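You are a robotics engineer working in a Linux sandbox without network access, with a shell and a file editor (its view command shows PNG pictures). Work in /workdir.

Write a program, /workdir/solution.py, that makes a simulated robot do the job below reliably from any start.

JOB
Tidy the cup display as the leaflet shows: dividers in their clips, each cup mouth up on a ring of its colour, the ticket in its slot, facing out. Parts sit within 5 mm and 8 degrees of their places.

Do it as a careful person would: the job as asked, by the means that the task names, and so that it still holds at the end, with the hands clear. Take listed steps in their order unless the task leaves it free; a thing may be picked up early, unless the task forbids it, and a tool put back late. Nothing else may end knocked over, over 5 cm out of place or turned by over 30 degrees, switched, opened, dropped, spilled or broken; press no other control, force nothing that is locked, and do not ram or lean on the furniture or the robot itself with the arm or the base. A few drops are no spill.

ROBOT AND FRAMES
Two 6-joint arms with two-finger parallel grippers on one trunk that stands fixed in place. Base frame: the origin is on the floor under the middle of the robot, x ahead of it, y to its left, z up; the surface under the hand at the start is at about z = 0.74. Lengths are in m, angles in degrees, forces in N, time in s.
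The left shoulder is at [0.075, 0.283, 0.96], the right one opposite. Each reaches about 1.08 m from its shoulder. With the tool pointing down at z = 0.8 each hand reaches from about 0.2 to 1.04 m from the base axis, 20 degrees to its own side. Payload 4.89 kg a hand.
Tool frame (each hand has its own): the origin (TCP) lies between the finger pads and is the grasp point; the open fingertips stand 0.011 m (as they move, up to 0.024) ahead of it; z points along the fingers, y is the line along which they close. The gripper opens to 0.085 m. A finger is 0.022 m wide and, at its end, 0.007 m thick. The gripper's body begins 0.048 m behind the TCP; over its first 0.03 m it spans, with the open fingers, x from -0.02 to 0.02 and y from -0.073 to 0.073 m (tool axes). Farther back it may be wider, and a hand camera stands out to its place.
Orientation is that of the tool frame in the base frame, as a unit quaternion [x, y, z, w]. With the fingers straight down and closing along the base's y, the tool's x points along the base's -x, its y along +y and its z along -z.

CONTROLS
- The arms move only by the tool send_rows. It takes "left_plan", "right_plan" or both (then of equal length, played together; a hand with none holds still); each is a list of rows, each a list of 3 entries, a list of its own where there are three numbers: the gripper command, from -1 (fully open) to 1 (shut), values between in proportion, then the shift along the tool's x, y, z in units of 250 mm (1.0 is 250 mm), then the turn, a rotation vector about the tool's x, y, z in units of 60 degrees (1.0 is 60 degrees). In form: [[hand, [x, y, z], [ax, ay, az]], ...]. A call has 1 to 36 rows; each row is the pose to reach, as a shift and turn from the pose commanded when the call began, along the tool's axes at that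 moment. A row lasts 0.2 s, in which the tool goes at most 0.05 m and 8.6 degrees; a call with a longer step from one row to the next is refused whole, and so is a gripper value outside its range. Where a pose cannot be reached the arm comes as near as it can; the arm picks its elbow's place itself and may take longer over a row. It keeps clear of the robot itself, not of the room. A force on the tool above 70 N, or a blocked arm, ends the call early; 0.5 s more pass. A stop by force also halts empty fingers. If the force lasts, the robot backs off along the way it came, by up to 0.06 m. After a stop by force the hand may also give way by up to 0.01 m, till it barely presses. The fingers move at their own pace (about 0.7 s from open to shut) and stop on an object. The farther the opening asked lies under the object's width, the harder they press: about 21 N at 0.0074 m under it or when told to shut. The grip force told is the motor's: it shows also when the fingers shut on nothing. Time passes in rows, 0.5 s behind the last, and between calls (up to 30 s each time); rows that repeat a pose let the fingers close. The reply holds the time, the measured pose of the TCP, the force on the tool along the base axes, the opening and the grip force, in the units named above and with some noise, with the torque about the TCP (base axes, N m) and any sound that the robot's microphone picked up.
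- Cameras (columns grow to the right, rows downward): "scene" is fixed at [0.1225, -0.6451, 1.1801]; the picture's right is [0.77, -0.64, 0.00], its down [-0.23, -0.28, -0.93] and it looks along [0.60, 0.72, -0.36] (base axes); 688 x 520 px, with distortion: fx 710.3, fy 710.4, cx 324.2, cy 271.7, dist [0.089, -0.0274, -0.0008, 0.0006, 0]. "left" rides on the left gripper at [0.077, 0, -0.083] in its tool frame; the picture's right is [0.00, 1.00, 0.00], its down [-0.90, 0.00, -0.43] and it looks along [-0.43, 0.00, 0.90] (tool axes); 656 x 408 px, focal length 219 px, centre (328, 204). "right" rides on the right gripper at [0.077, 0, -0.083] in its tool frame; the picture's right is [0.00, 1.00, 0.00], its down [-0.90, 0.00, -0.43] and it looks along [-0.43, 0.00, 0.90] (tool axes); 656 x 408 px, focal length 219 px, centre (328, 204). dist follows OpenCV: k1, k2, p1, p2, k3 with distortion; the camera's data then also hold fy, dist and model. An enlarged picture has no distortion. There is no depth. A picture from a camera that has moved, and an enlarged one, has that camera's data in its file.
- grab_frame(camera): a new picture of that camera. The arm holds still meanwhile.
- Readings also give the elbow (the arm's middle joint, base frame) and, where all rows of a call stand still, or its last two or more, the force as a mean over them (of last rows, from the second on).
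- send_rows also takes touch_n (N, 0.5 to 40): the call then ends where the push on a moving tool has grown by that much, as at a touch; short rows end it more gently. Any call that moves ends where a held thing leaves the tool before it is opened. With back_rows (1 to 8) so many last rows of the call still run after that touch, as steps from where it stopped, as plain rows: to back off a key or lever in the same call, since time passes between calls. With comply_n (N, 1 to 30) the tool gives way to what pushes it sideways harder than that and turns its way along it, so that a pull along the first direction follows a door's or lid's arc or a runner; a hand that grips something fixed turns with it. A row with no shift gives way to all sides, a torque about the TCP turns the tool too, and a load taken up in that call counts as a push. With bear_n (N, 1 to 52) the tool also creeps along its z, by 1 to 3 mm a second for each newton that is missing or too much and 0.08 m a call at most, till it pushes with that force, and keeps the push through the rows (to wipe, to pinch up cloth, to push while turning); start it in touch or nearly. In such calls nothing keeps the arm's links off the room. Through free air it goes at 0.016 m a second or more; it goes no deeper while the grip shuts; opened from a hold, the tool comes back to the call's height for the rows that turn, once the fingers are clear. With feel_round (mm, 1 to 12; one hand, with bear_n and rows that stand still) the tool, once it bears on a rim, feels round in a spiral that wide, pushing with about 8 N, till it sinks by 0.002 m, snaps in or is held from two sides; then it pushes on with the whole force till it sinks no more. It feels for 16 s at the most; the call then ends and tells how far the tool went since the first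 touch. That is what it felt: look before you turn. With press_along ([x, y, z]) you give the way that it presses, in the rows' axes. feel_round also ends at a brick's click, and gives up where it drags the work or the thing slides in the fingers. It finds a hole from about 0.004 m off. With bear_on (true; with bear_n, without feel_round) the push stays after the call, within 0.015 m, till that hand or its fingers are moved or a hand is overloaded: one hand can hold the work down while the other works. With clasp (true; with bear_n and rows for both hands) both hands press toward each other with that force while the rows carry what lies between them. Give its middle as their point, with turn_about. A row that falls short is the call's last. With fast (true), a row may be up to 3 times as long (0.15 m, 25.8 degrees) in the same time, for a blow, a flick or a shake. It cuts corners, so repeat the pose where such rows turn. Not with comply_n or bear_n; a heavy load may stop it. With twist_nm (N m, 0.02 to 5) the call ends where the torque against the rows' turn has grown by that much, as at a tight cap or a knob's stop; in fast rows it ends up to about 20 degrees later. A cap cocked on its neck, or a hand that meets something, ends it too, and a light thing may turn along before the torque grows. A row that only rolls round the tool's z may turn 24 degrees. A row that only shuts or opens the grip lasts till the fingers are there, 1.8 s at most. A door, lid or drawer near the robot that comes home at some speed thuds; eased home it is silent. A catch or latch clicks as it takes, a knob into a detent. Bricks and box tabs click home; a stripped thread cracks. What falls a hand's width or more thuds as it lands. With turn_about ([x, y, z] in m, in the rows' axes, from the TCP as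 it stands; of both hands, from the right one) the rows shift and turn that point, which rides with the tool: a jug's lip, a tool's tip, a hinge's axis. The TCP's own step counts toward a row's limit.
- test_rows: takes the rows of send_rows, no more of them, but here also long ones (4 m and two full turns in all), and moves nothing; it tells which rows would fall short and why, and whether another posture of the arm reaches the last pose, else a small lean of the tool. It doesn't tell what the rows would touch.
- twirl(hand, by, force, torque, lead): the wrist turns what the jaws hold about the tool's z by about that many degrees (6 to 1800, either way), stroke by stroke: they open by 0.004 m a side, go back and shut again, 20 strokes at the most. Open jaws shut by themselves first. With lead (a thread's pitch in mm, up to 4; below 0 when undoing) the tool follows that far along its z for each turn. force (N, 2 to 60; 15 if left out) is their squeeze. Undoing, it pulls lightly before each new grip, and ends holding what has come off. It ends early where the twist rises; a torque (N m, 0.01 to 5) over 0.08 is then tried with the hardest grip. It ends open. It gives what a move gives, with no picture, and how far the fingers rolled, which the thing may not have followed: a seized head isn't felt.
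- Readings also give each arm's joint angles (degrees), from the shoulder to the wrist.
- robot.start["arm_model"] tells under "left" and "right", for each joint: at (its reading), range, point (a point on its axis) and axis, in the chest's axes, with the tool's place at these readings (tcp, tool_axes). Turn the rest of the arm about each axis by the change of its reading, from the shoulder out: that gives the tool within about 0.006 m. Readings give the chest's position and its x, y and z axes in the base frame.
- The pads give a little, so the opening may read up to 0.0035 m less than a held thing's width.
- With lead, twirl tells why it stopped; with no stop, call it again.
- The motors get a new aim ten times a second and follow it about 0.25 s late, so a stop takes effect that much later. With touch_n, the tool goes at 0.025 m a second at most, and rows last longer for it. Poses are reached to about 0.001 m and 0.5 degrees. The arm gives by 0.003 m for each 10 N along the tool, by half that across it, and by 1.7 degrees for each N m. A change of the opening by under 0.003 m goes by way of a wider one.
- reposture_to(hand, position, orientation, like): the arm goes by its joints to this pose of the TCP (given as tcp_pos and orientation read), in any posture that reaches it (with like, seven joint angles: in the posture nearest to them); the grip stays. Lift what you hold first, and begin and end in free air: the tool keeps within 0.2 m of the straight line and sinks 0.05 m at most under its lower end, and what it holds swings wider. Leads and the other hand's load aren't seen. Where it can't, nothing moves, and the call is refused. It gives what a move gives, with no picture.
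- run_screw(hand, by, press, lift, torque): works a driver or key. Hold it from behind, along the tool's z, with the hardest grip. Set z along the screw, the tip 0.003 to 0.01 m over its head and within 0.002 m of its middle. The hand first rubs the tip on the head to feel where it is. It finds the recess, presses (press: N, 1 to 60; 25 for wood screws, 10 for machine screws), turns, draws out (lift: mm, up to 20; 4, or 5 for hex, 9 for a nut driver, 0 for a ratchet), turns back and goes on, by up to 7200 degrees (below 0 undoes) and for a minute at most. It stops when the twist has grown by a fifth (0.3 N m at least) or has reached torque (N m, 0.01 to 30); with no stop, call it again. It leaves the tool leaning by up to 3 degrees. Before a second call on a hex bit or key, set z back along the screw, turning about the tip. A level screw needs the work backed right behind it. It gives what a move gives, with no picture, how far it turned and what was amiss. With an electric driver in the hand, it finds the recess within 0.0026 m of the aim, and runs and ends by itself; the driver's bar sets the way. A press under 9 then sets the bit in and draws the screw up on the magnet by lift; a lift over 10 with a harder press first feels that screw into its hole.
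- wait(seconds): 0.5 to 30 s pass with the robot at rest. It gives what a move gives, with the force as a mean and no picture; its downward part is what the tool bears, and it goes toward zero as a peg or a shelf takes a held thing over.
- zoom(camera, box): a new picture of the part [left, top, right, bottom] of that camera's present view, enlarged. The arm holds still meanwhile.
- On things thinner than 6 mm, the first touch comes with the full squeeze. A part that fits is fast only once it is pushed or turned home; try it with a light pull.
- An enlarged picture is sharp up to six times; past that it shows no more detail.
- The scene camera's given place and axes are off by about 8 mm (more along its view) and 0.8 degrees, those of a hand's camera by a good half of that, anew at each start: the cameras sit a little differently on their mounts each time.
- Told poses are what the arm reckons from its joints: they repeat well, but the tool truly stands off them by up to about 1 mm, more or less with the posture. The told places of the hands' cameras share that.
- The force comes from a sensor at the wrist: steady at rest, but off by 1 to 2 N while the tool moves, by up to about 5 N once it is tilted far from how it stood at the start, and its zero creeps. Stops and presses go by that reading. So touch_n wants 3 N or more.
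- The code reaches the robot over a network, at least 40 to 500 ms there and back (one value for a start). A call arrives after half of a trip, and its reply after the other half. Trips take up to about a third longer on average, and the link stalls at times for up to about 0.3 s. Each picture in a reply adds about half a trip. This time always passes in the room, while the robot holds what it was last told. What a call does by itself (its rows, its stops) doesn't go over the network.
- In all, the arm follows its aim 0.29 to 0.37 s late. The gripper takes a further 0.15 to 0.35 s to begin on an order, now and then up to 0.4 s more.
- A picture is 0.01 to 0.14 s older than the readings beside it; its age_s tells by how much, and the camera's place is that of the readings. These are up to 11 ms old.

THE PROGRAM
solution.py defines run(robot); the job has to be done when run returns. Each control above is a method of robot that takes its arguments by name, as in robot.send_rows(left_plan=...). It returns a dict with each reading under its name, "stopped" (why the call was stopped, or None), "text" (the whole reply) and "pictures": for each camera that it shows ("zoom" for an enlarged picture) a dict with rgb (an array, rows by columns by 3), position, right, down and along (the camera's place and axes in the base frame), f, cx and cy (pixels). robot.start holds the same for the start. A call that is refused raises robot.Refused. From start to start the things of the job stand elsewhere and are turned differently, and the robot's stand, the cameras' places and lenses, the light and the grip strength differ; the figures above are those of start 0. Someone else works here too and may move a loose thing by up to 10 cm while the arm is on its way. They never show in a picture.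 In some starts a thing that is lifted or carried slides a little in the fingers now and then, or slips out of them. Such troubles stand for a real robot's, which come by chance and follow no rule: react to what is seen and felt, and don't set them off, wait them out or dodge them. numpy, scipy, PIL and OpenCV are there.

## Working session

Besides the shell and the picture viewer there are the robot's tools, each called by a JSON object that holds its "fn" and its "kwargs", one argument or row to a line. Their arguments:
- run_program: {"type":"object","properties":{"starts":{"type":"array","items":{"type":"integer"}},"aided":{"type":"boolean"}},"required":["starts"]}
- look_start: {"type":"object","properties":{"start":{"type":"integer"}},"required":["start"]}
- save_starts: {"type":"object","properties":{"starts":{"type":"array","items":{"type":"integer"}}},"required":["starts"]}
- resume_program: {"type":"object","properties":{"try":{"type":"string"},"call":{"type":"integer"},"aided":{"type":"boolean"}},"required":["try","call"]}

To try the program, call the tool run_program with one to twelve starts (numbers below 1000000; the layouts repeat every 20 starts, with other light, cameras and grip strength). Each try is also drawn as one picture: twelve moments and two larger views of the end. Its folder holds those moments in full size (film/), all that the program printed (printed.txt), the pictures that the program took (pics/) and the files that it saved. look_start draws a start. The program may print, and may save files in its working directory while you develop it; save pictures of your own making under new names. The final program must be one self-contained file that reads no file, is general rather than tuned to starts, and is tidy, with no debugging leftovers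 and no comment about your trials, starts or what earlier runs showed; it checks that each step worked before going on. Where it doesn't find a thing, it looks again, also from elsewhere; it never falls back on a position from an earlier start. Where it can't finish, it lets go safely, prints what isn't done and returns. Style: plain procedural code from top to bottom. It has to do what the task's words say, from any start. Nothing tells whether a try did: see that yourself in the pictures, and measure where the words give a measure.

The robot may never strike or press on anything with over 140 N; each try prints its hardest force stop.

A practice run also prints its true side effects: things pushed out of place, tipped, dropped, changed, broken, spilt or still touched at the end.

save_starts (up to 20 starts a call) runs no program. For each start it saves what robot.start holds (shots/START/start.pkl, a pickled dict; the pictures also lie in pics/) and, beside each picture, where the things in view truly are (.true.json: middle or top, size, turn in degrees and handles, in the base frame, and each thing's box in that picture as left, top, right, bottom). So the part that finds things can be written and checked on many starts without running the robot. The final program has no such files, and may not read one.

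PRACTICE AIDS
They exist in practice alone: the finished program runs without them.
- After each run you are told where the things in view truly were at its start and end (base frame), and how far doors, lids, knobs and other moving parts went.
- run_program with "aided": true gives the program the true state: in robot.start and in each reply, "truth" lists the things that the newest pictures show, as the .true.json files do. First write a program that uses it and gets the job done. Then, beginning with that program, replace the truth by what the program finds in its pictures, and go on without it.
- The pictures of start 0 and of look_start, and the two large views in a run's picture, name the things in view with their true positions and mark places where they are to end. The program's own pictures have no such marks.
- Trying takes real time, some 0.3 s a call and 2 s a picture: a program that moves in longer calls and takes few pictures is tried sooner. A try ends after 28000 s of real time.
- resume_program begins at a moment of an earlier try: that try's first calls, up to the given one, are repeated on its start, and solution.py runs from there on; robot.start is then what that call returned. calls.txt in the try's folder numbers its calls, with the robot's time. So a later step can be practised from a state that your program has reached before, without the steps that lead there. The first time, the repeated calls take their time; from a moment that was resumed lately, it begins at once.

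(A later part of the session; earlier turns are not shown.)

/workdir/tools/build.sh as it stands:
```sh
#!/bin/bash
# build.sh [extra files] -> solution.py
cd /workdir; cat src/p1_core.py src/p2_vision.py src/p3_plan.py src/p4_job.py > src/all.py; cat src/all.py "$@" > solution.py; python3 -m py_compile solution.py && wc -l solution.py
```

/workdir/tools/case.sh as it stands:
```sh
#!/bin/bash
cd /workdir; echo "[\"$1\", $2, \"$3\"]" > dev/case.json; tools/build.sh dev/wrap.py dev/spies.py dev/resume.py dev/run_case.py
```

```bash
cd /workdir; sed -n 1,330p src/p4_job.py
```

```text
# ---------------------------------------------------------------- taking stock

def name_of(thing):
    return f"{thing.colour} cup" if thing.kind == "cup" else thing.kind


def things_like(model):
    return [thing for thing in S.things if name_of(thing) == name_of(model)]


def hiding(thing):
    """What may stand between a camera and the thing."""
    return shelf_solids() + S.racks + [solid_of(other) for other in S.things if other is not thing]


def round_of_views(hand, poses):
    park(OTHER[hand])
    views = []
    for pose in poses[roomy(hand, poses)]:
        travel(hand, pose)
        views.append(look(hand))
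    return views


def shelf_views(hand):
    """Views of the shelf that differ much in where the camera is and how it is turned."""
    park(OTHER[hand])
    poses, sides = viewpoints(hand, S.shelf.pose[:3, 3], [0.29])
    spins = np.array([tool_values(pose)[5] for pose in poses])
    handy = (abs(spins) < 95) & (sides[:, 2] > 0.75)
    if handy.sum() < 5:
        raise Trouble(f"the {hand} hand can't get a view of the shelf")
    poses, spins = poses[handy], spins[handy]
    traits = np.c_[poses[:, :3, :3].reshape(-1, 9), 2 * sides[handy]]
    chosen = [sides[handy, 2].argmax()]
    while len(chosen) < 5:
        chosen.append(length(traits[:, None] - traits[chosen]).min(1).argmax())
    return round_of_views(hand, poses[sorted(chosen, key=lambda index: spins[index])])


def table_views(hand, again=False):
    """Views of the hand's side of the table; again takes them from other places."""
    x, y = S.shelf.pose[:2, 3]
    spots = [(-0.22, 0.1, 0.22, 0), (-0.2, 0.3, 0.22, 0), (0, 0.36, 0.22, 0), (0, 0.1, 0.22, 0), (0.18, 0.3, 0.33, 0)]
    if again:
        spots = [(-0.3, 0.02, 0.25, 0), (-0.1, 0.03, 0.2, 0), (0.03, 0.2, 0.2, 60), (-0.15, 0.45, 0.28, 60), (0.1, 0.45, 0.33, 0)]
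    values = [[np.clip(x + ahead, 0.36, 0.83), y + aside * SIDE[hand], S.table + up, 0, 0, spin * SIDE[hand]]
              for ahead, aside, up, spin in spots]
    return round_of_views(hand, tool_pose(values))


def find_shelf():
    """Seeks the shelf in the first pictures, then from other places above the table."""
    views = [view_of(hand, S.robot.start["pictures"][hand]) for hand in SIDE]
    spots = [(x, y) for y in (0, 0.2, -0.2) for x in (0.66, 0.52, 0.78)]
    while True:
        found = [shelf for shelf in map(search_shelf, views) if shelf]
        if found:
            S.shelf = max(found, key=lambda shelf: shelf.likeness)
            face_shelf(views)
            return
        if not spots:
            raise Trouble("the shelf is nowhere to be seen")
        x, y = spots.pop(0)
        views = round_of_views("left" if y >= 0 else "right", tool_pose([[x, y, S.table + 0.32, 0, 0, 0]]))


def follow_shelf(views):
    """Keeps the shelf's pose up to date by the rings that show. False if they are not where they were."""
    covers = shelf_solids() + [solid_of(thing) for thing in S.things]
    shelf = fit(S.shelf, views, [0.01, 0.01, 0, 0, 0, 2], covers, reaches=(0.004, 0.002))
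    if shelf.expected < 60:
        return True
    change = length(carried(shelf.pose, RINGS) - carried(S.shelf.pose, RINGS)).max()
    if shelf.seen > 0.6 and change > 0.002:
        if S.holding and S.holding.final:
            S.holding.goal = shelf.pose @ inverse(S.shelf.pose) @ S.holding.goal
        S.shelf = shelf
    return shelf.seen > 0.45


def refit(thing, views):
    """The thing as the views show it near where it was, or None."""
    if thing.kind == "cup":
        found = settle_cup(thing, views, hiding(thing))
    else:
        found = fit_plate(thing, views, hiding(thing), [0.005, 0.005, 0.001, 5, 0.5, 2])
    return found if found.seen > 0.5 else None


def add_plates(kind, views):
    """Seeks the plates that are missing: at first in the rack, later anywhere."""
    wanted = PLATE_COUNT[kind] - sum(thing.kind == kind for thing in S.things)
    if S.area:
        for _ in range(wanted):
            S.things += filter(None, [search_fallen(kind, views, hiding(None))])
        return
    for plate in search_rack(kind, views, hiding(None)) if wanted else []:
        if wanted and plate.seen > 0.55 and all(length(plate.pose[:2, 3] - thing.pose[:2, 3]) > 0.02 for thing in S.things):
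            wanted -= 1
            S.things.append(plate)
            S.racks += rack_under(plate)


def take_stock(views):
    """Brings the list of things up to date. Returns whether all of them were found."""
    if not follow_shelf(views):
        found = [shelf for shelf in map(search_shelf, views) if shelf]
        if found:
            S.shelf = fit(max(found, key=lambda shelf: shelf.likeness), views, [0.01, 0.01, 0, 0, 0, 3])
            face_shelf(views)
    refits = [(thing, refit(thing, views)) for thing in S.things]
    S.things = [thing for thing, found in refits if found]
    for thing, found in refits:
        if found:
            thing.pose = found.pose
    for kind in PLATE_COUNT:
        add_plates(kind, views)
    for colour in CUP_COLOURS:
        wanted = S.ring_colours.count(colour) - sum(name_of(thing) == colour + " cup" for thing in S.things)
        if wanted > 0:
            S.things += search_cups(colour, views, wanted, S.things)
    return len(S.things) == len(RINGS) + 3


def leaning_wall(foot, left, right):
    return solid_box(foot, [-0.002, right, 0], [0.3, left, LEAFLET_LENGTH])


def mark_off():
    """Bounds the work by the leaflet and by where parts have been; whatever lies to either side is to be passed over."""
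    S.spots += [thing.pose[:3, 3] for thing in S.things] + list(carried(S.shelf.pose, 2 * RINGS))
    low, high = np.min(S.spots, axis=0) - 0.07, np.max(S.spots, axis=0) + 0.07
    x, y = S.leaflet[:2, 3]
    S.area = [(max(low[0] - 0.05, 0.33), x), (low[1] + 0.15, high[1] - 0.05)]
    S.fixed = [leaning_wall(S.leaflet, LEAFLET_WIDTH / 2 + 0.008, -LEAFLET_WIDTH / 2 - 0.008),
               leaning_wall(S.leaflet, 2, high[1] + 0.04 - y), leaning_wall(S.leaflet, low[1] - y, -2),
               solid_box(np.eye(4), [0.4, high[1] + 0.04, 0], [2, 2, S.table + 0.13]),
               solid_box(np.eye(4), [0.4, -2, 0], [2, low[1], S.table + 0.13])]


def look_round(views=()):
    """Takes stock, and where something is missing looks again from elsewhere."""
    views = list(views) or [view for hand in SIDE for view in table_views(hand)]
    if not take_stock(views):
        take_stock(views + [view for hand in SIDE for view in table_views(hand, again=True)])
    mark_off()


def get_to_know():
    """Finds the shelf, sets the cameras true by it, and finds the leaflet and the parts."""
    S.fixed = [solid_box(np.eye(4), [0.2, -2, 0], [2, 2, S.table + 0.11])]
    find_shelf()
    S.fixed.append(leaning_wall(shift([S.shelf.pose[0, 3] + 0.13, 0, S.table]) @ about("y", 20), 2, -2))
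    close, wide = [], []
    for hand in SIDE:
        close += shelf_views(hand)
        wide += table_views(hand)
    if calibrate(close) > 0.8:
        raise Trouble("the pictures of the shelf don't agree")
    face_shelf(close)
    S.ring_colours = ring_colours(close)
    S.leaflet = find_leaflet(close + wide)
    look_round(close + wide)


# ---------------------------------------------------------------- where things belong

def places():
    """The places on the shelf in the leaflet's order, step by step."""
    rise = PLATE_HALF["divider"][2]
    clips = [SimpleNamespace(kind="divider", spot=shift([0, y, rise])) for y in (CLIP_Y, -CLIP_Y)]
    rings = [SimpleNamespace(kind="cup", colour=colour, spot=shift(ring + CUP_HALF * UP)) for ring, colour in zip(RINGS, S.ring_colours)]
    slot = SimpleNamespace(kind="ticket", spot=shift([SLOT_X, 0, PLATE_HALF["ticket"][2]]) @ about("z", 90))
    return [clips, rings[:3], rings[3:6], rings[6:], [slot]]


def sits(thing, place):
    """Whether the thing is at the place, with room for what the cameras can't tell."""
    if name_of(thing) != name_of(place):
        return False
    off = inverse(S.shelf.pose @ place.spot) @ thing.pose
    if thing.kind == "cup":
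        return length(off[:3, 3]) < 0.004 and tilt(off) < 5
    facing = abs(off[1, 1]) if thing.kind == "divider" else off[1, 1]
    return (abs(off[:3, 3]) < [0.0035, 0.005, 0.003]).all() and abs(off[2, 0]) < 0.05 and facing > np.cos(np.radians(7.5))


def open_places():
    """For each step, the places that are still to be filled."""
    return [[place for place in step if not any(sits(thing, place) for thing in S.things)] for step in places()]


def spare_things(place):
    """The things that could fill the place; one that is nearly there already goes before all others."""
    spare = [thing for thing in things_like(place) if not any(sits(thing, other) for step in places() for other in step)]
    goal = (S.shelf.pose @ place.spot)[:3, 3]
    return [thing for thing in spare if length(thing.pose[:3, 3] - goal) < 0.03] or spare


# ---------------------------------------------------------------- picking and placing

def check_scene(view, left_out):
    """Raises Trouble if a cup that should show in the view is not there."""
    for cup in S.things:
        if cup is not left_out and cup.kind == "cup" and length(cup.pose[:3, 3] - camera(view)[:3, 3]) < 0.3:
            found = fit(cup, [view], np.zeros(6), hiding(cup), reaches=(0.003,))
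            if found.expected > 34 and found.seen < 0.2:
                raise Trouble(f"a {name_of(cup)} is not where it was")


def lose(thing, how):
    """Strikes the thing off the list, so that it is sought anew."""
    S.things = [other for other in S.things if other is not thing]
    if S.holding and S.holding.thing is thing:
        S.holding = None
    return Trouble(f"the {name_of(thing)} {how}")


def gripping(plan):
    """Whether the fingers stand apart as on something thin, or press as on a cup's body."""
    if not plan.grip.span:
        return 0.0008 < opening(plan.hand) - plan.grip.shut < 0.012
    forces = []
    for _ in range(3):
        S.reading = S.robot.wait(seconds=0.5)
        forces.append(squeeze(plan.hand))
    return np.mean(forces) > 0.45


def see_held_cup(plan):
    """Makes sure by a picture that the cup is in the fingers, and notes if it has slid down in them."""
    cup, view = plan.thing, look(plan.hand)
    found = fit(cup, [view], [0.002, 0.0005, 0.002, 0.5, 4, 0], frame=tool(plan.hand))
    if found.seen < 0.45:
        raise lose(cup, "has left the fingers")
    sag = cup.pose[2, 3] - found.pose[2, 3]
    if sag > 0.002 and not plan.grip.span:
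        cup.pose = raised(cup.pose, -sag)
        plan.hold = inverse(cup.pose) @ tool(plan.hand)
    return view


def close_on(plan):
    """Shuts the fingers. A cup's body would be crushed, so there they close by steps and stop at the first touch."""
    for width in plan.grip.span + np.arange(0.0035, -0.004, -0.001) if plan.grip.span else [0]:
        set_fingers(plan.hand, width)
        if gripping(plan):
            return
    raise Trouble(f"the fingers found no {name_of(plan.thing)}")


def between_pads(hold):
    """The hold on a plate, with the plate brought flat into the plane between the pads."""
    flip = about("z", 0 if hold[1, 1] > 0 else 180)
    hold = flip @ hold
    lean = np.degrees(np.arctan2(-hold[0, 2], -hold[2, 2]))
    return flip @ shift(hold[:3, 3] * [1, 0, 1]) @ about("y", lean) @ TOOL_DOWN


def bear(plan, path, step):
    """Moves with the load. Returns False if the move ended at a loss of touch though the load is still there."""
    stopped = follow(plan.hand, path, step)
    if stopped and "left the tool" not in stopped:
        raise Trouble(f"a move with the {name_of(plan.thing)} ended early ({stopped})")
    plan.thing.pose = tool(plan.hand) @ inverse(plan.hold)
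    if not plan.grip.span and not gripping(plan):
        raise lose(plan.thing, "has left the fingers")
    if plan.grip.span and stopped:
        see_held_cup(plan)
    return not stopped


def take(plan):
    """Goes to the thing, looks at it once more, grips it and lifts it a little."""
    thing, hand = plan.thing, plan.hand
    park(OTHER[hand])
    S.width[hand] = plan.grip.open
    travel(hand, raised(thing.pose @ plan.hold, 0.06))
    view = look(hand)
    if thing.kind == "cup":
        found = fit_cup(thing, [view], hiding(thing))
    else:
        found = fit(thing, [view], [0, 0.004, 0, 0, 0, 1], hiding(thing), reaches=(0.005, 0.0025), frame=thing.pose)
    if found.seen < 0.45 or length(found.pose[:3, 3] - thing.pose[:3, 3]) > 0.005:
        raise lose(thing, "is not where it was")
    check_scene(view, thing)
    thing.pose = plan.origin = found.pose
    pick = thing.pose @ plan.hold
    move(hand, raised(pick, 0.05))
    move(hand, pick, touch_n=6)
    close_on(plan)
    plan.hold = inverse(thing.pose) @ tool(hand)
    if thing.kind != "cup":
        plan.hold = between_pads(plan.hold)
    S.holding = plan
    if bear(plan, [raised(tool(hand), 0.02)], 0.01) and plan.grip.span:
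        see_held_cup(plan)


def carry(plan):
    """Brings what is held to a little above its goal."""
    for _ in range(6):
        load = placed(inverse(plan.hold), thing_balls(plan.thing))
        path = free_route(plan.hand, raised(plan.goal @ plan.hold, 0.02), load, [plan.thing])
        if bear(plan, path[:1], 0.025) and bear(plan, [*path[1:], path[-1]], 0.03):
            return
    raise Trouble(f"the fingers keep losing touch with the {name_of(plan.thing)}")


def let_go(plan):
    """Opens the fingers, draws the hand up and looks at what it left."""
    thing, hand = plan.thing, plan.hand
    thing.pose = tool(hand) @ inverse(plan.hold)
    S.holding = None
    set_fingers(hand, plan.grip.open)
    move(hand, raised(tool(hand), 0.06), step=0.015)
    return look(hand)


def set_down_cup(plan):
    cup, hand, put = plan.thing, plan.hand, plan.goal @ plan.hold
    for _ in range(4):
        if bear(plan, [raised(put, 0.02)], 0.015):
            break
    for _ in range(3):
        if "left the tool" not in (follow(hand, [raised(put, -0.0003)], touch_n=6) or ""):
            break
```

```bash
cd /workdir; sed -n 330,660p src/p4_job.py; cat dev/dry.py
```

```text
            break
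    view = let_go(plan)
    cup.pose = plan.goal
    found = fit_cup(cup, [view], hiding(cup))
    if found.seen < 0.45:
        raise lose(cup, "did not stay as it was set down")
    cup.pose = found.pose


def move_cup(plan):
    take(plan)
    carry(plan)
    view = see_held_cup(plan)
    if plan.final and not follow_shelf([view]):
        raise Trouble("the shelf is not where it was")
    check_scene(view, plan.thing)
    set_down_cup(plan)


def place_cup(plan):
    """Moves a cup as planned. One that comes to stand a little off its ring is set once more."""
    move_cup(plan)
    if plan.final and length(plan.thing.pose[:3, 3] - plan.goal[:3, 3]) > 0.0025:
        plan = best_transfer(plan.thing, rim_grips(), spun(plan.goal, 10))
        if plan:
            move_cup(plan)


def see_held_plate(plan, watching):
    """Finds how the plate lies in the fingers by now, also with the other hand's camera if that is watching."""
    plate, hand = plan.thing, plan.hand
    views = [look(hand)] + ([look(OTHER[hand])] if watching else [])
    plate.pose = tool(hand) @ inverse(plan.hold)
    found = fit(plate, views, [0.004, 0, 0.006, 0, 4, 0], hiding(plate), reaches=(0.014, 0.008, 0.004, 0.0025), frame=tool(hand))
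    if found.seen > 0.6 and watching:
        plate.pose, plan.hold = found.pose, inverse(found.pose) @ tool(hand)
    if plan.final and not follow_shelf(views):
        raise Trouble("the shelf is not where it was")


def set_in_plate(plan):
    """Lowers a divider or the ticket in from above while the other hand watches.

    A divider barely fits between the shelf's walls, so it goes in short of the back wall and then down along it.
    """
    plate, hand, helper = plan.thing, plan.hand, OTHER[plan.hand]
    sides = [0.75 * side * plate.pose[:3, 1] + 0.66 * UP for side in ((1,) if plate.kind == "ticket" else (1, -1))]
    watching = aim_camera(helper, plate.pose[:3, 3], sides)
    lip = 0.046 if plate.kind == "divider" else SLOT_DEPTH + 0.012
    walled, aside = plate.kind == "divider" and plan.final, 0.0
    for along in (0, 0, 0.0012, -0.0012, 0.0024, -0.0024, 0.0036, -0.0036):
        for _ in range(3):
            see_held_plate(plan, watching)
            lengthwise = S.shelf.pose[:3, 0] if walled else plan.goal[:3, 0]
            put = shift((along + 0.001 * walled) * lengthwise + aside * plan.goal[:3, 1]) @ plan.goal @ plan.hold
            entry = shift(lip * UP - 0.004 * walled * lengthwise) @ put
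            off = inverse(entry) @ tool(hand)
            bear(plan, [raised(entry, max(tool(hand)[2, 3] - entry[2, 3], 0)), entry], 0.015)
            if length(off[:3, 3]) < 0.003:
                break
        if walled:
            bear(plan, 2 * [raised(entry, 0.034 - lip)] + 2 * [raised(put, 0.034)], 0.003)
        calm = wrist_force(hand)
        follow(hand, [raised(put, -0.003)], touch_n=7)
        if tool(hand)[2, 3] - put[2, 3] < 0.002:
            break
        aside += np.clip((wrist_force(hand) - calm) @ plan.goal[:3, 1] * 0.0002, -0.0008, 0.0008)
        bear(plan, [raised(put, lip)], 0.015)
    else:
        raise Trouble(f"the {plate.kind} does not go in")
    view = let_go(plan)
    found = refit(plate, [view, look(helper)])
    if not found:
        raise lose(plate, "did not stay in")
    plate.pose = found.pose


# ---------------------------------------------------------------- picking up a fallen plate

def study(plate):
    """Looks at a plate from two sides, for how it lies and which way round it is."""
    hand = "left" if plate.pose[1, 3] > 0 else "right"
    park(OTHER[hand])
    across = max(plate.pose[:3, 1:3].T * [1, 1, 0], key=length)
    views = [look_at(hand, plate.pose[:3, 3], [0.6 * side * across + 0.8 * UP], 0.22) for side in (1, -1)]
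    found = refit(plate, views) if tilt(plate.pose) < 3 else fit_plate(plate, views, hiding(plate))
    if not found or found.seen < 0.5:
        raise lose(plate, "is not where it was")
    plate.pose = found.pose
    read_print(plate, views, hiding(plate))


def reach_in(plan, back, held):
    """Looks at the plate from a little way back, then goes to it along the fingers' line. The other hand may hold it."""
    plate, hand = plan.thing, plan.hand
    S.width[hand] = plan.grip.open
    travel(hand, plate.pose @ plan.hold @ shift(-back * UP))
    views = [look(hand), look(OTHER[hand])] if held else [look(hand)]
    found = fit_plate(plate, views, hiding(plate), [0.002, 0.002, 0.002, 3, 1, 1] if held else [0.0001, 0, 0.0001, 0, 0, 0])
    if found.seen < 0.45:
        raise Trouble(f"the {plate.kind} is not where it was")
    plate.pose = found.pose
    move(hand, plate.pose @ plan.hold @ shift(-0.025 * UP), step=0.02)
    follow(hand, [plate.pose @ plan.hold], touch_n=5)
    if length((inverse(plate.pose @ plan.hold) @ tool(hand))[:3, 3]) > 0.005:
        raise Trouble(f"the fingers don't get at the {plate.kind}")


def back_off(plan):
    set_fingers(plan.hand, plan.grip.open)
    move(plan.hand, tool(plan.hand) @ shift(-0.03 * UP), tool(plan.hand) @ shift(-0.14 * UP), step=0.015)
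    park(plan.hand)


def prop_up(plan):
    plate, hand = plan.thing, plan.hand
    reach_in(plan, 0.06, False)
    send(hand, [tool(hand)] * 5, bear_n=10)
    set_fingers(hand, plan.grip.open - 0.012)
    swings = plate.pose @ swung(plan.grip, np.linspace(0, PROP_ANGLE, 13)[1:])
    if send(hand, swings @ inverse(plate.pose) @ tool(hand), bear_n=10):
        raise Trouble("the divider does not tip up")
    plate.pose = swings[-1]


def make_room(plate):
    """Sets cups aside, the nearest first, till there is a plan to pick up the plate. Returns that plan."""
    for _ in range(6):
        plan = plan_pickup(plate)
        if plan:
            return plan
        cups = [(distance_to(solid_of(plate), cup.pose[:3, 3]), cup) for cup in S.things if cup.kind == "cup"]
        moves = (plan_aside(cup, SIDE, cup.pose) for gap, cup in sorted(cups, key=lambda pair: pair[0]) if gap < 0.09)
        aside = next(filter(None, moves), None)
        if not aside:
            break
        move_cup(aside)
        study(plate)
    raise Trouble(f"no way was found to pick up the {plate.kind}")


def pick_up(plan):
    """Takes a plate as it lies, swings its edge up till it is flat between the pads, and lifts it clear."""
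    plate, hand, grip, prop = plan.thing, plan.hand, plan.grip, plan.prop
    park(OTHER[hand])
    if prop:
        park(hand)
        prop_up(prop)
    reach_in(plan, 0.06, bool(prop))
    set_fingers(hand, grip.shut)
    if prop:
        back_off(prop)
    spot = inverse(plate.pose) @ tool(hand)[:, 3]
    arc = shift((plate.pose @ swung(grip, np.linspace(0, grip.slant, 8)[1:]) @ spot - tool(hand)[:, 3])[:, :3]) @ tool(hand)
    plan.hold, plan.goal, S.holding = grip.hold, plate.pose, plan
    for pose in [*arc, raised(arc[-1], 0.06)]:
        follow(hand, [pose], step=0.012)
    bear(plan, [tool(hand)], 0.012)


def hold_out(plan, poses):
    """Carries the plate to the first of the poses that there is a way to, and tells which that was."""
    load = placed(inverse(plan.hold), thing_balls(plan.thing))
    for index, pose in enumerate(poses[:12]):
        if best_route(plan.hand, raised(pose @ plan.hold, 0.02), load, [plan.thing]) is not None:
            plan.goal = pose
            carry(plan)
            return index
    raise Trouble(f"the {plan.thing.kind} can't be held out")


def study_held(plan):
    """Shows the plate to the other hand's camera, for how it is held and which way round it is."""
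    plate, hand, helper = plan.thing, plan.hand, OTHER[plan.hand]
    for side in np.array([1, -1]) * (1 if plan.hold[1, 2] > -0.1 else -1):
        park(helper)
        poses, costs = held_out(plan)
        hold_out(plan, poses[np.argsort(costs - 8 * side * poses[:, :3, 1] @ [0, -SIDE[hand], 0.4])])
        if not aim_camera(helper, plate.pose[:3, 3], [side * plate.pose[:3, 1]], 0.22):
            continue
        views = [look(hand), look(helper, plate)]
        guesses = [SimpleNamespace(kind=plate.kind, pose=tool(hand) @ about("y", angle) @ inverse(plan.hold)) for angle in (0, -8, 8, -16, 16)]
        found = max((fit(guess, views, [0.004, 0.001, 0.006, 2, 5, 2], reaches=(0.014, 0.008, 0.004, 0.0025), frame=tool(hand))
                     for guess in guesses), key=lambda found: found.seen)
        if found.seen > 0.5:
            plate.pose = found.pose
            if not plate.read:
                read_print(plate, views, [])
            plan.hold = inverse(plate.pose) @ tool(hand)
            if plate.read:
                return park(helper)
    raise Trouble(f"the {plate.kind}'s print can't be made out")


def hand_over(plan, goals):
    """Passes the plate to the other hand, which takes it by its top. Returns that hand's plan."""
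    options = plan_handover(plan, goals)
    taking = options[hold_out(plan, [pose for _, pose in options])][0]
    reach_in(taking, 0.14, True)
    close_on(taking)
    taking.hold = between_pads(inverse(plan.thing.pose) @ tool(taking.hand))
    S.holding = taking
    back_off(plan)
    return taking


def recover(plate, goals):
    """Picks up a plate and passes it from hand to hand till it is held fit for one of the goals. Returns that plan."""
    plan = make_room(plate)
    pick_up(plan)
    study_held(plan)
    for _ in range(3):
        by_top = tilt(plan.hold @ TOOL_DOWN) < 30 and abs(plan.hold[0, 3]) < 0.5 * PLATE_HALF[plate.kind][0] and not plan.grip.shut
        if by_top and ease_of_hold(plan, goals) > -np.inf:
            plan.final = True
            return plan
        plan = hand_over(plan, goals)
    raise Trouble(f"no hold on the {plate.kind} suits its place")


# ---------------------------------------------------------------- the job

def place_plate(plates, goal):
    """Puts one of the plates at the goal: the handiest of those that stand upright, else a fallen one."""
    kind = plates[0].kind
    goals = goal @ about("z", [0] if kind == "ticket" else [0, 180])
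    for plate in plates:
        if not plate.read or tilt(plate.pose) > 3:
            study(plate)
    fallen = [plate for plate in plates if not plate.read or tilt(plate.pose) > 12]
    plans = [] if fallen else [best_transfer(plate, plate_grips(kind), goals) for plate in plates]
    if any(plans):
        plan = max(filter(None, plans), key=lambda plan: plan.score)
        take(plan)
    else:
        plan = recover((fallen or plates)[0], goals)
    carry(plan)
    set_in_plate(plan)


def fill_one(step):
    """Makes the next move toward filling one of the step's places."""
    for place in step:
        goal, spare = S.shelf.pose @ place.spot, spare_things(place)
        if spare and place.kind != "cup":
            return place_plate(spare, goal)
        plans = [plan_cup(cup, goal) for cup in spare if cup.pose[2, 2] > 0.95]
        plans = plans if any(plans) else [plan_cup(cup, goal) for cup in spare]
        if any(plans):
            return place_cup(max(filter(None, plans), key=lambda plan: plan.score))
    raise Trouble(f"no way was found to bring a {name_of(step[0])} to its place")


def get_clear():
    """Puts what is still held back where it came from, or else down where it is, and lifts both hands."""
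    plan = S.holding
    try:
        if plan and plan.origin is not None:
            plan.goal, plan.final = plan.origin, False
            carry(plan)
            (set_down_cup if plan.thing.kind == "cup" else set_in_plate)(plan)
    except Trouble as trouble:
        print(f"It can't be put back: {trouble}.")
    if S.holding:
        follow(plan.hand, [raised(tool(plan.hand), S.table - tool(plan.hand)[2, 3])], touch_n=5)
        set_fingers(plan.hand, plan.grip.open)
    S.holding = None
    for hand in SIDE:
        if tool(hand)[2, 3] < S.table + 0.2:
            set_fingers(hand, max(S.width[hand], min(OPEN, opening(hand) + 0.012)))
            follow(hand, [raised(tool(hand), S.table + 0.2 - tool(hand)[2, 3])], step=0.02)


def inspect_shelf():
    """Looks the finished shelf over."""
    hand = "left" if S.shelf.pose[1, 3] > 0 else "right"
    park(OTHER[hand])
    sides = [UP] + [S.shelf.pose[:3, :3] @ side for side in ([-0.6, 0.3, 0.8], [-0.6, -0.3, 0.8])]
    views = [look_at(hand, S.shelf.pose[:3, 3] + 0.04 * UP, [side]) for side in sides]
    if not take_stock(views):
        look_round()


def tidy():
    get_to_know()
    for _ in range(70):
        try:
            if not any(open_places()):
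                inspect_shelf()
            steps = [step for step in open_places() if step]
            if not steps:
                return
            fill_one(steps[0])
            S.setbacks = 0
        except Trouble as trouble:
            S.setbacks += 1
            if S.setbacks > 5:
                raise
            print(f"Looking round again: {trouble}.")
            get_clear()
            look_round()


def begin(robot):
    S.robot, S.reading = robot, robot.start
    S.width = {hand: OPEN for hand in SIDE}
    S.mount = {hand: np.eye(4) for hand in SIDE}
    S.white, S.table, S.shelf, S.ring_colours, S.holding = {}, 0.74, None, [], None
    S.things, S.fixed, S.racks, S.spots, S.area = [], [], [], [], []
    S.setbacks, S.chance = 0, np.random.default_rng(0)


def run(robot):
    begin(robot)
    try:
        tidy()
    except (Trouble, robot.Refused) as trouble:
        print(f"Giving up: {trouble}.")
    try:
        get_clear()
        for hand in SIDE:
            park(hand)
    except (Trouble, robot.Refused) as trouble:
        print(f"The hands stay where they are: {trouble}.")
    left = [name_of(place) for step in open_places() for place in step]
    print("Not done: " + ", ".join(left) if left else "The display is tidy.")
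from off import *
import all as A, traceback
EV=[]
class Fake:
    Refused=RuntimeError
    def send_rows(self, **k):
        hand='left' if 'left_plan' in k else 'right'; rows=k[hand+'_plan']
        assert 1<=len(rows)<=36
        T=tool(hand); poses=np.array([T@shift(np.array(r[1])*0.25)@turn(np.array(r[2])*60) for r in rows])
        prev=np.concatenate([T[None],poses[:-1]]); d=inverse(prev)@poses
        assert length(d[:,:3,3]).max()<0.0501 and length(rotation_of(d)).max()<8.6, 'long row'
        w=(1-rows[-1][0])/2*OPEN
        if not reaches(hand,poses,-5).all(): EV.append(('reach',A.S.stage,hand,posture(hand,poses[~reaches(hand,poses,-5)][0])[0].round().tolist()))
        held=[S.holding.thing] if S.holding else []
        g=clearance(robot_balls(hand,poses,w),solids(*[t for t in S.things if t.kind!='cup' and t is getattr(S,'subject',None)],*held)).min()
        if g<-0.003 and S.stage not in('take','set_down_cup','move_cup'): EV.append(('hit',S.stage,hand,round(g*1000)))
        g=gap_between(robot_balls(hand,poses,w),robot_balls(OTHER[hand],tool(OTHER[hand]),opening(OTHER[hand]))).min()
        if g<0.005: EV.append(('self',S.stage,hand,round(g*1000)))
        r=dict(S.reading); r['stopped']=None
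        r[hand+'_tcp_pos']=poses[-1][:3,3]; r[hand+'_orientation']=Rotation.from_matrix(poses[-1][:3,:3]).as_quat(); r[hand+'_gripper_width']=max(w,0.003)
        return r
    def wait(self,**k): return S.reading
    def reposture_to(self,hand,position,orientation,**k):
        EV.append(('reposture',S.stage,hand))
        return dict(S.reading,**{hand+'_tcp_pos':position,hand+'_orientation':orientation,'stopped':None})
real={n:getattr(A,n) for n in ('look','fit','read_print','follow_shelf','check_scene','gripping','refit')}
def fake():
    S.robot=Fake()
    A.look=lambda hand,target=None: None
    def fit(thing,*a,**k):
        t=SimpleNamespace(**vars(thing)); t.seen,t.expected=1,100; return t
    A.fit=fit; A.refit=lambda t,v:fit(t)
    def rp(plate,*a):
        if not plate.read and (plate.kind=='divider' or S.holding or S.chance.random()<0.5):
            plate.pose=plate.pose@turn([[0,0,0],[0,180,0],[0,0,180],[180,0,0]][S.chance.integers(4) if tilt(plate.pose)>15 else 0]); plate.read=True
    A.read_print=rp; A.follow_shelf=lambda v:True; A.check_scene=lambda *a:None; A.gripping=lambda p:True
def unfake():
    for n,f in real.items(): setattr(A,n,f)
def stage(name):
    f=getattr(A,name)
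    def g(*a,**k):
        old=S.stage; S.stage=name
        if name in('hand_over','prop_up','move_cup','take'): EV.append(name)
        try: return f(*a,**k)
        finally: S.stage=old
    setattr(A,name,g)
for n in 'study pick_up prop_up study_held hand_over back_off set_in_plate move_cup take set_down_cup get_clear table_views'.split(): stage(n)
def dry(plate):
    fake(); EV.clear(); S.stage=''; S.subject=plate; t0=time.time()
    try:
        place=[p for st in open_places() for p in st if p.kind==plate.kind][0]
        A.place_plate([plate],S.shelf.pose@place.spot); res='ok'
        for hand in SIDE: A.park(hand)
    except Exception as e:
        res=repr(e)+' '+'>'.join(f.name for f in traceback.extract_tb(e.__traceback__) if f.name not in('g','dry'))
    unfake(); return res,list(EV),round(time.time()-t0)
if __name__=='__main__':
    from cases import CASES
    import os
    if not os.path.exists('/tmp/states.pkl'):
        st=[]
        for run,kind,call,i in CASES:
            V=[at(run,k) for k in range(i,i+10)]
            for t in S.things:
                if t.kind!='cup': t.read=True
            take_stock(V)
            st.append((run,kind,pickle.dumps({k:v for k,v in vars(S).items() if k!='robot'})))
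        pickle.dump(st,open('/tmp/states.pkl','wb'))
    for run,kind,state in pickle.load(open('/tmp/states.pkl','rb')):
        if sys.argv[1:] and not any(run.endswith('start'+a) for a in sys.argv[1:]): continue
        vars(S).update(pickle.loads(state))
        p=[t for t in S.things if t.kind==kind and not t.read][0]
        print(run,kind,*dry(p),flush=True)
```

```bash
cd /workdir; tools/build.sh; cd dev; ls /tmp/states.pkl; time python3 dry.py 2>&1 | cut -c1-330
```

```text
1849 solution.py
/tmp/states.pkl
025_start0 divider ok ['hand_over'] 1
025_start2 divider Trouble('no way was found to pick up the divider') place_plate>recover>make_room ['move_cup', 'take', 'move_cup', 'take'] 3
026_start1 divider ok ['prop_up', 'hand_over'] 3
026_start3 divider ok [] 1
026_start4 divider ok [] 1
026_start5 divider ok ['prop_up', 'hand_over'] 3
026_start6 divider ok ['take'] 0
026_start7 divider ok ['prop_up', 'hand_over'] 4
026_start8 divider ok [] 1
026_start9 divider ok ['hand_over'] 2
026_start10 divider Trouble('no way was found to pick up the divider') place_plate>recover>make_room ['move_cup', 'take'] 2
026_start19 divider ok [] 1
026_start1 ticket ok ['hand_over'] 1
026_start4 ticket ok ['hand_over'] 1
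026_start7 ticket Trouble("the ticket can't be held out") place_plate>recover>hand_over>hold_out [('hit', 'pick_up', 'left', -7), 'hand_over'] 1
026_start9 ticket Trouble('no way was found to pick up the ticket') place_plate>recover>make_room ['move_cup', 'take'] 2
026_start19 ticket Trouble("the ticket can't be held out") place_plate>recover>hand_over>hold_out ['move_cup', 'take', 'hand_over'] 2
real	0m28.399s
user	0m28.014s
sys	0m0.458s
```

```bash
cd /workdir/dev; cat off.py cases.py; echo ------; cat wrap.py spies.py; echo -----; cat run_case.py resume.py run_full.py; echo ----; cat run_drop.py
```

```text
import sys,pickle,json,time,glob
sys.path.insert(0,'/workdir/src')
import all as A
from all import *
np.set_printoptions(precision=3,suppress=True,linewidth=190)
_L={}
def log(run):
    if run not in _L:
        f=open(f'/workdir/runs/{run}/log.pkl','rb');L=[]
        try:
            while True:L.append(pickle.load(f))
        except EOFError:pass
        _L[run]=L[0] if isinstance(L[0],list) else L
    return _L[run]
def at(run,i,state=True):
    """view i of a run, with the program's state as it was then"""
    L=log(run);e=L[i]
    if not hasattr(S,'robot'):begin(SimpleNamespace(start=L[0]['reading']))
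    if state:vars(S).update(pickle.loads(e['state']))
    S.reading=e['reading']
    v=view_of(e['hand'],dict(e['pic'],rgb=cv2.imdecode(e['png'],1)),*e.get('within',()));v.e=e;v.stage=e['stage'];v.index=i
    return v
def load(run,upto=None,mounts=False):
    L=log(run)[:upto]
    begin(SimpleNamespace(start=L[0]['reading']));V=[]
    for e in L:
        S.reading=e['reading'];v=view_of(e['hand'],dict(e['pic'],rgb=cv2.imdecode(e['png'],1)));v.e=e;v.stage=e['stage'];V.append(v)
    if mounts:S.mount=L[-1]['mount']
    return V
def truths(V):
    return list({(t['name'],tuple(t['centre'])):t for v in V for t in v.e['truth'] or []}.values())
def calibrated(run):
    V=load(run);near=[v for v in V if v.stage=='shelf']
    S.shelf=next(s for s in map(search_shelf,near) if s);calibrate(near);face_shelf(near)
    return [v for v in V if v.stage]
def image(v):return cv2.imdecode(v.e['png'],1)[:,:,::-1].copy()
def draw(v,things,solids=(),scale=1):
    im=cv2.resize(image(v),None,fx=scale,fy=scale,interpolation=cv2.INTER_CUBIC)
    for t in things:
        pts,pl,there=find_edges(v,t,0.0025,solids);ok=there&(abs(edge_misses(v,t.pose,pts,pl))<2)
        for uv,o in zip(project(v,carried(t.pose,pts))[0],ok):cv2.circle(im,tuple(((uv+.5)*scale).astype(int).tolist()),2,(0,255,255) if o else (255,0,255),-1)
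    return im
def sheet(ims,cols,name):
    ims=list(ims)
    while len(ims)%cols:ims.append(np.zeros_like(ims[0]))
    cv2.imwrite(f'/workdir/view/{name}.png',np.vstack([np.hstack(ims[i:i+cols]) for i in range(0,len(ims),cols)]))
def label(im,text):
    im=im.copy();cv2.putText(im,str(text),(4,18),0,0.6,(0,0,255),2);return im
CASES=[('025_start0','divider',75,23),('025_start2','divider',97,30),('026_start1','divider',99,31),('026_start3','divider',75,23),('026_start4','divider',97,30),('026_start5','divider',75,23),('026_start6','divider',75,23),('026_start7','divider',97,30),('026_start8','divider',75,23),('026_start9','divider',97,30),('026_start10','divider',75,23),('026_start19','divider',97,30),
('026_start1','ticket',132,42),('026_start4','ticket',130,41),('026_start7','ticket',130,41),('026_start9','ticket',130,41),('026_start19','ticket',130,41)]
------


# ---- dev only
import pickle, time, traceback
np.set_printoptions(precision=4, suppress=True, linewidth=200)
LOG = []
TRUTH = {}
LOGFILE = open('log.pkl', 'wb')
NOTES = open('notes.txt', 'w', buffering=1)
def note(*a):
    print(f"[c{S.robot.calls} v{len(LOG)-1} t{S.reading['time']:.0f}]", *a, file=NOTES)
_view_of = view_of
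def view_of(hand, picture, *within):
    LOG.append(None); pickle.dump(dict(hand=hand, pic={k: v for k, v in picture.items() if k != 'rgb'}, png=cv2.imencode('.png', picture['rgb'])[1],
                    reading={k: v for k, v in S.reading.items() if k not in ('pictures', 'arm_model', 'truth', 'text')},
                    truth=TRUTH.get('last'), mount=dict(S.mount), stage=getattr(S, "stage", ""), within=within,
                    state=pickle.dumps({k: v for k, v in vars(S).items() if k not in ('robot', 'reading')}), call=getattr(S.robot, 'calls', 0)), LOGFILE); LOGFILE.flush()
    v = _view_of(hand, picture, *within); v.index = len(LOG) - 1
    return v
def _things(r):
    t = r.get('truth')
    return t['things'] if isinstance(t, dict) else t
class Spy:
    def __init__(self, robot):
        self.robot, self.start, self.Refused, self.calls = robot, robot.start, robot.Refused, 0
        TRUTH['last'] = _things(robot.start)
    def __getattr__(self, name):
        def call(**kw):
            r = getattr(self.robot, name)(**kw); self.calls += 1
            if r.get('truth') and name == 'grab_frame': TRUTH['last'] = _things(r)
            if name != 'grab_frame':
                extra = [l for l in r['text'].split('\n') if l and not l.startswith(('time:', 'left_', 'right_', 'chest', 'left joints', 'right joints', 'truth'))]
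                if extra or r['stopped']: note("   !!", r['stopped'], [e[:160] for e in extra])
            return r
        return call
def dump():
    LOGFILE.close()
def vs_truth(thing, pose=None):
    pose = thing.pose if pose is None else pose
    key = {'cup': getattr(thing, 'colour', '') + ' paper cup', 'divider': 'shelf divider', 'ticket': 'cup price ticket'}[thing.kind]
    ts = [t for t in TRUTH.get('last') or [] if t['name'] == key]
    own = f"at {np.round(pose[:3,3]*1000,1)} tilt {tilt(pose):.1f}"
    if not ts: return own
    t = min(ts, key=lambda t: length(np.array(t['centre']) - pose[:3, 3]))
    return own + f" | err {np.round((pose[:3,3]-t['centre'])*1000,1)} true tilt {t['tilt']} yaw {t['yaw']}"
S.stage = ''
def _spy(name, before=None, after=None):
    f = globals()[name]
    def g(*a, **k):
        S.stage = name
        if before: before(*a, **k)
        r = f(*a, **k)
        if after: after(r, *a, **k)
        return r
    globals()[name] = g
_spy('take', lambda p: note('== TAKE', name_of(p.thing), p.hand, f"lean {tilt(p.grip.pose @ TOOL_DOWN):.0f} final {int(p.final)} goal {np.round(p.goal[:3,3],3)} tilt {tilt(p.goal):.0f} score {p.score:.1f}", vs_truth(p.thing)),
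     lambda r, p: note('   gripped', opening(p.hand), squeeze(p.hand), 'under', round((p.grip.span - S.width[p.hand]) * 1000, 1)))
_spy('see_held_plate', None, lambda r, p, *a: note('   held', a, opening(p.hand), squeeze(p.hand), vs_truth(p.thing)))
_spy('let_go', lambda p: note('   letgo', opening(p.hand), squeeze(p.hand), wrist_force(p.hand), np.round(((tool(p.hand) @ inverse(p.hold))[:3,3]-p.goal[:3,3])*1000,1)))
_spy('set_down_cup', None, lambda r, p: note('   done', vs_truth(p.thing), np.round((p.thing.pose[:3,3]-p.goal[:3,3])*1000,1)))
_spy('set_in_plate', None, lambda r, p: note('   done', vs_truth(p.thing), np.round((inverse(p.goal) @ p.thing.pose)[:3,3]*1000,1)))
_spy('take_stock', None, lambda r, v: note('STOCK', r, len(S.things), [(name_of(t), np.round(t.pose[:3,3],3).tolist(), round(float(tilt(t.pose)))) for t in S.things]))
_spy('calibrate', None, lambda r, v: note('calib', r, S.shelf.pose[:3,3], heading(S.shelf.pose[:3,0])))
_spy('get_clear', lambda: note('TROUBLE', traceback.format_exc(limit=-2)[-500:].replace('\n', ' | ')))
_spy('shelf_views'); _spy('table_views'); _spy('study'); _spy('inspect_shelf'); _spy('carry')
_fit = fit
def fit(thing, views, *a, **k):
    r = _fit(thing, views, *a, **k)
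    if len(views) <= 2 and S.stage not in ('take_stock', 'shelf_views') and (thing.kind != 'cup' or np.any(a[0])) and hasattr(S.robot, 'calls'):
        note(f"      fit {thing.kind} seen {r.seen:.2f}/{r.expected} moved {np.round((r.pose[:3,3]-thing.pose[:3,3])*1000,1)} {length(rotation_of(inverse(thing.pose) @ r.pose)):.1f}")
    return r
def _hold(p): return f"hold {np.round(p.hold[:3,3]*1000,1)} lean {tilt(p.hold @ TOOL_DOWN):.0f}"
_spy('pick_up', lambda p: note('== PICKUP', p.thing.kind, p.hand, 'slant', p.grip.slant, 'open', round(p.grip.open, 4), 'shut', p.grip.shut, np.round(p.grip.hold[:3,3]*1000), f"toollean {tilt(p.thing.pose @ p.hold @ TOOL_DOWN):.0f} score {p.score:.1f}", 'prop', p.prop and np.round(p.prop.hold[:3,3]*1000), vs_truth(p.thing)),
     lambda r, p: note('   lifted', opening(p.hand), squeeze(p.hand), wrist_force(p.hand)))
_spy('reach_in', None, lambda r, p, *a: note('   reached', p.hand, np.round((inverse(p.thing.pose @ p.hold) @ tool(p.hand))[:3,3]*1000,1), wrist_force(p.hand), vs_truth(p.thing)))
_spy('prop_up', None, lambda r, p: note('   propped', opening(p.hand), squeeze(p.hand), wrist_force(p.hand)))
_spy('study_held', None, lambda r, p: note('   studied', _hold(p), vs_truth(p.thing)))
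_spy('hand_over', None, lambda r, p, g: note('   handed', r.hand, _hold(r), opening(r.hand), squeeze(r.hand), wrist_force(r.hand)))
_spy('back_off', lambda p: note('   back_off', p.hand, opening(p.hand), squeeze(p.hand), wrist_force(p.hand), '| other', opening(OTHER[p.hand]), squeeze(OTHER[p.hand]), wrist_force(OTHER[p.hand])))
_spy('read_print', None, lambda r, p, *a: note('   read', p.read))
-----
def run(robot):
    import json
    run_name, call, kind = json.load(open('/workdir/dev/case.json'))
    restore(robot, run_name, call)
    for t in S.things:
        if t.kind != 'cup': t.read = t.kind == 'divider'
    S.holding, S.setbacks = None, 0
    try:
        look_round()
        for _ in range(4):
            try:
                step = [p for st in open_places() for p in st if p.kind == kind]
                fill_one(step)
                print('PLACED', [sits(t, step[0]) for t in things_like(step[0])])
                break
            except Trouble as trouble:
                S.setbacks += 1
                print('Trouble', trouble); get_clear(); look_round()
    except Exception:
        traceback.print_exc()
    dump()
def restore(robot, run, call):
    f = open(f'/workdir/runs/{run}/log.pkl', 'rb'); best = None
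    try:
        while True:
            e = pickle.load(f)
            if e['call'] <= call: best = e
    except EOFError: pass
    begin(Spy(robot)); vars(S).update(pickle.loads(best['state']))
    S.reading = dict(best['reading'], **{k: v for k, v in robot.start.items() if k != 'pictures'})
    return best
def truth_of(name, near):
    return min((t for t in TRUTH['last'] if name in t['name']), key=lambda t: length(np.array(t['centre']) - near))
_run = run
def end_check():
    T = TRUTH.get('last')
    if not T: return
    sh = [t for t in T if t['name'] == 'cup display shelf']
    if not sh: return
    yaw = sh[0]['yaw'] + 90; own = heading(S.shelf.pose[:3, 0])
    if abs(wrapped(own - yaw)) < 0.7: yaw = own
    F = shift([*sh[0]['centre'][:2], 0.752]) @ about('z', yaw) @ shift([0.0087, 0, 0])
    out = []
    for step in places():
        for p in step:
            key = {'cup': getattr(p, 'colour', '') + ' paper cup', 'divider': 'shelf divider', 'ticket': 'cup price ticket'}[p.kind]
            ts = [t for t in T if t['name'] == key]
            g = (F @ p.spot)[:3, 3]
            if not ts: out.append('?'); continue
            t = min(ts, key=lambda t: length(np.array(t['centre']) - g))
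            out.append(f"{length(np.array(t['centre']) - g) * 1000:.1f}" + (f"/{t['tilt']}" if t['tilt'] else '') + (f"y{wrapped(t['yaw'] - yaw - 90):.0f}" if p.kind == 'ticket' else ''))
    print('END', ' '.join(out))
def run(robot):
    t0 = time.time()
    try:
        _run(Spy(robot))
        end_check()
    except Exception:
        traceback.print_exc()
    import resource
    print('sim', S.reading['time'], 'real', round(time.time() - t0), 'calls', S.robot.calls, 'views', len(LOG), 'MB', resource.getrusage(resource.RUSAGE_SELF).ru_maxrss // 1024)
    dump()
----
def drop(plan, rng):
    take(plan)
    load = placed(inverse(plan.hold), thing_balls(plan.thing))
    path = free_route(plan.hand, raised(plan.goal @ plan.hold, 0.02), load, [plan.thing])
    k = int(rng.uniform(0.08, 0.95) * len(path))
    bear(plan, path[:1], 0.025); bear(plan, path[1:k + 1], 0.03)
    S.width[plan.hand] = 0.012
    follow(plan.hand, [path[k], path[min(k + 1, len(path) - 1)], path[min(k + 1, len(path) - 1)]])
    lose(plan.thing, ''); get_clear()
    S.stage = 'dropped'
    first = len(LOG)
    for hand in SIDE: table_views(hand)
    key = 'divider' if plan.thing.kind == 'divider' else 'ticket'
    print('DROP', key, f'{k}/{len(path)}', 'call', S.robot.calls, 'views', first, len(LOG))
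def run(robot):
    begin(Spy(robot))
    rng = np.random.default_rng(int(robot.start['pictures']['left']['rgb'].astype(int).sum()))
    try:
        get_to_know()
        clips, slot = places()[0], places()[-1][0]
        ticket = things_like(slot)[0]
        ticket.pose = ticket.pose @ about('z', 0 if ticket.pose[1, 1] > 0 else 180)
        second = rng.random() < 0.5
        if second: fill_one(clips)
        place = open_places()[0][0]
        plans = [best_transfer(p, plate_grips('divider'), S.shelf.pose @ place.spot @ about('z', [0, 180])) for p in spare_things(place)]
        drop(max(filter(None, plans), key=lambda p: p.score), rng)
        A_check = globals().__setitem__('check_scene', lambda *a: None)
        plan = best_transfer(ticket, plate_grips('ticket'), S.shelf.pose @ slot.spot @ about('z', [0]))
        if plan and second: drop(plan, rng)
    except Exception:
        print(traceback.format_exc(limit=-1))
    dump()
```

```bash
cd /workdir; tools/case.sh 026_start1 99 divider
```

```text
1962 solution.py
```

{"fn": "resume_program", "kwargs": {
  "try": "026_start1",
  "call": 99,
  "aided": true
}}

```text
start 1: the program ran to its end; ended at 304 s after 47 calls; force stops 0; side effects: none; picture: runs/029_start1/film.png
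truly, at the start (base frame, m): cup display shelf middle [0.686, -0.078, 0.766], turned -96.0 degrees; shelf divider middle [0.665, -0.35, 0.791], turned 0.0 degrees; shelf divider middle [0.665, -0.395, 0.791], turned 0.0 degrees; cup price ticket middle [0.645, -0.44, 0.767], turned -180.0 degrees; blue paper cup middle [0.466, 0.107, 0.765], turned -60.0 degrees; orange paper cup middle [0.442, 0.201, 0.771], turned 103.0 degrees; green paper cup middle [0.661, 0.125, 0.771], turned 85.0 degrees; blue paper cup middle [0.567, 0.235, 0.765], turned -153.0 degrees; orange paper cup middle [0.746, 0.132, 0.765], turned 14.0 degrees; green paper cup middle [0.772, 0.265, 0.765], turned -136.0 degrees; green paper cup middle [0.504, -0.277, 0.765], turned -88.0 degrees; blue paper cup middle [0.456, -0.053, 0.771], turned -135.0 degrees; orange paper cup middle [0.749, -0.282, 0.765], turned 43.0 degrees; name plate middle [0.555, -0.61, 0.764], turned -90.0 degrees; top rail middle [0.645, -0.64, 0.758], turned -90.0 degrees
truly, at the end (base frame, m): cup display shelf middle [0.686, -0.078, 0.766], turned -96.0 degrees; shelf divider middle [0.708, 0.03, 0.797], turned -6.0 degrees; shelf divider middle [0.675, -0.288, 0.755], turned -10.0 degrees; cup price ticket middle [0.645, -0.44, 0.767], turned -180.0 degrees; blue paper cup middle [0.466, 0.107, 0.765], turned -60.0 degrees; orange paper cup middle [0.442, 0.201, 0.771], turned 103.0 degrees; green paper cup middle [0.504, -0.277, 0.765], turned -88.0 degrees; blue paper cup middle [0.456, -0.053, 0.771], turned -135.0 degrees; orange paper cup middle [0.764, -0.237, 0.765], turned 60.0 degrees; cup display leaflet middle [0.934, -0.08, 0.873], turned -90.0 degrees; name plate middle [0.555, -0.61, 0.764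], turned -90.0 degrees; top rail middle [0.645, -0.64, 0.758], turned -90.0 degrees; figure cassette middle [0.74, -0.64, 0.796], turned -90.0 degrees; square pole middle [0.555, -0.73, 0.788], turned -90.0 degrees
Trouble a move of the right hand ended early (the arm fell short)
Traceback (most recent call last):
  File "solution.py", line 1954, in run
    fill_one(step)
    ~~~~~~~~^^^^^^
  File "solution.py", line 1769, in fill_one
    return place_plate(spare, goal)
  File "solution.py", line 1759, in place_plate
    plan = recover((fallen or plates)[0], goals)
  File "solution.py", line 1733, in recover
    pick_up(plan)
    ~~~~~~~^^^^^^
  File "solution.py", line 1901, in g
    r = f(*a, **k)
  File "solution.py", line 1675, in pick_up
    back_off(prop)
    ~~~~~~~~^^^^^^
  File "solution.py", line 1901, in g
    r = f(*a, **k)
  File "solution.py", line 1634, in back_off
    move(plan.hand, tool(plan.hand) @ shift(-0.03 * UP), tool(plan.hand) @ shift(-0.14 * UP), step=0.015)
    ~~~~^^^^^^^^^^^^^^^^^^^^^^^^^^^^^^^^^^^^^^^^^^^^^^^^^^^^^^^^^^^^^^^^^^^^^^^^^^^^^^^^^^^^^^^^^^^^^^^^^
  File "solution.py", line 327, in move
    raise Trouble(f"a move of the {hand} hand ended early ({stopped})")
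<run_path>.Trouble: a move of the right hand ended early (the arm fell short)

During handling of the above exception, another exception occurred:

Traceback (most recent call last):
  File "solution.py", line 1959, in run
    print('Trouble', trouble); get_clear(); look_round()
                                            ~~~~~~~~~~^^
  File "solution.py", line 1340, in look_round
    views = list(views) or [view for hand in SIDE for view in table_views(hand)]
                                                              ~~~~~~~~~~~^^^^^^
  File "solution.py", line 1901, in g
    r = f(*a, **k)
  File "solution.py", line 1245, in table_views
    return round_of_views(hand, tool_pose(values))
  File "solution.py", line 1213, in round_of_views
    park(OTHER[hand])
    ~~~~^^^^^^^^^^^^^
  File "solution.py", line 883, in park
    travel(hand, parking(hand))
    ~~~~~~^^^^^^^^^^^^^^^^^^^^^
  File "solution.py", line 871, in travel
    path = free_route(hand, goal)
  File "solution.py", line 865, in free_route
    raise Trouble(f"the {hand} hand has no free way")
<run_path>.Trouble: the right hand has no free way
```

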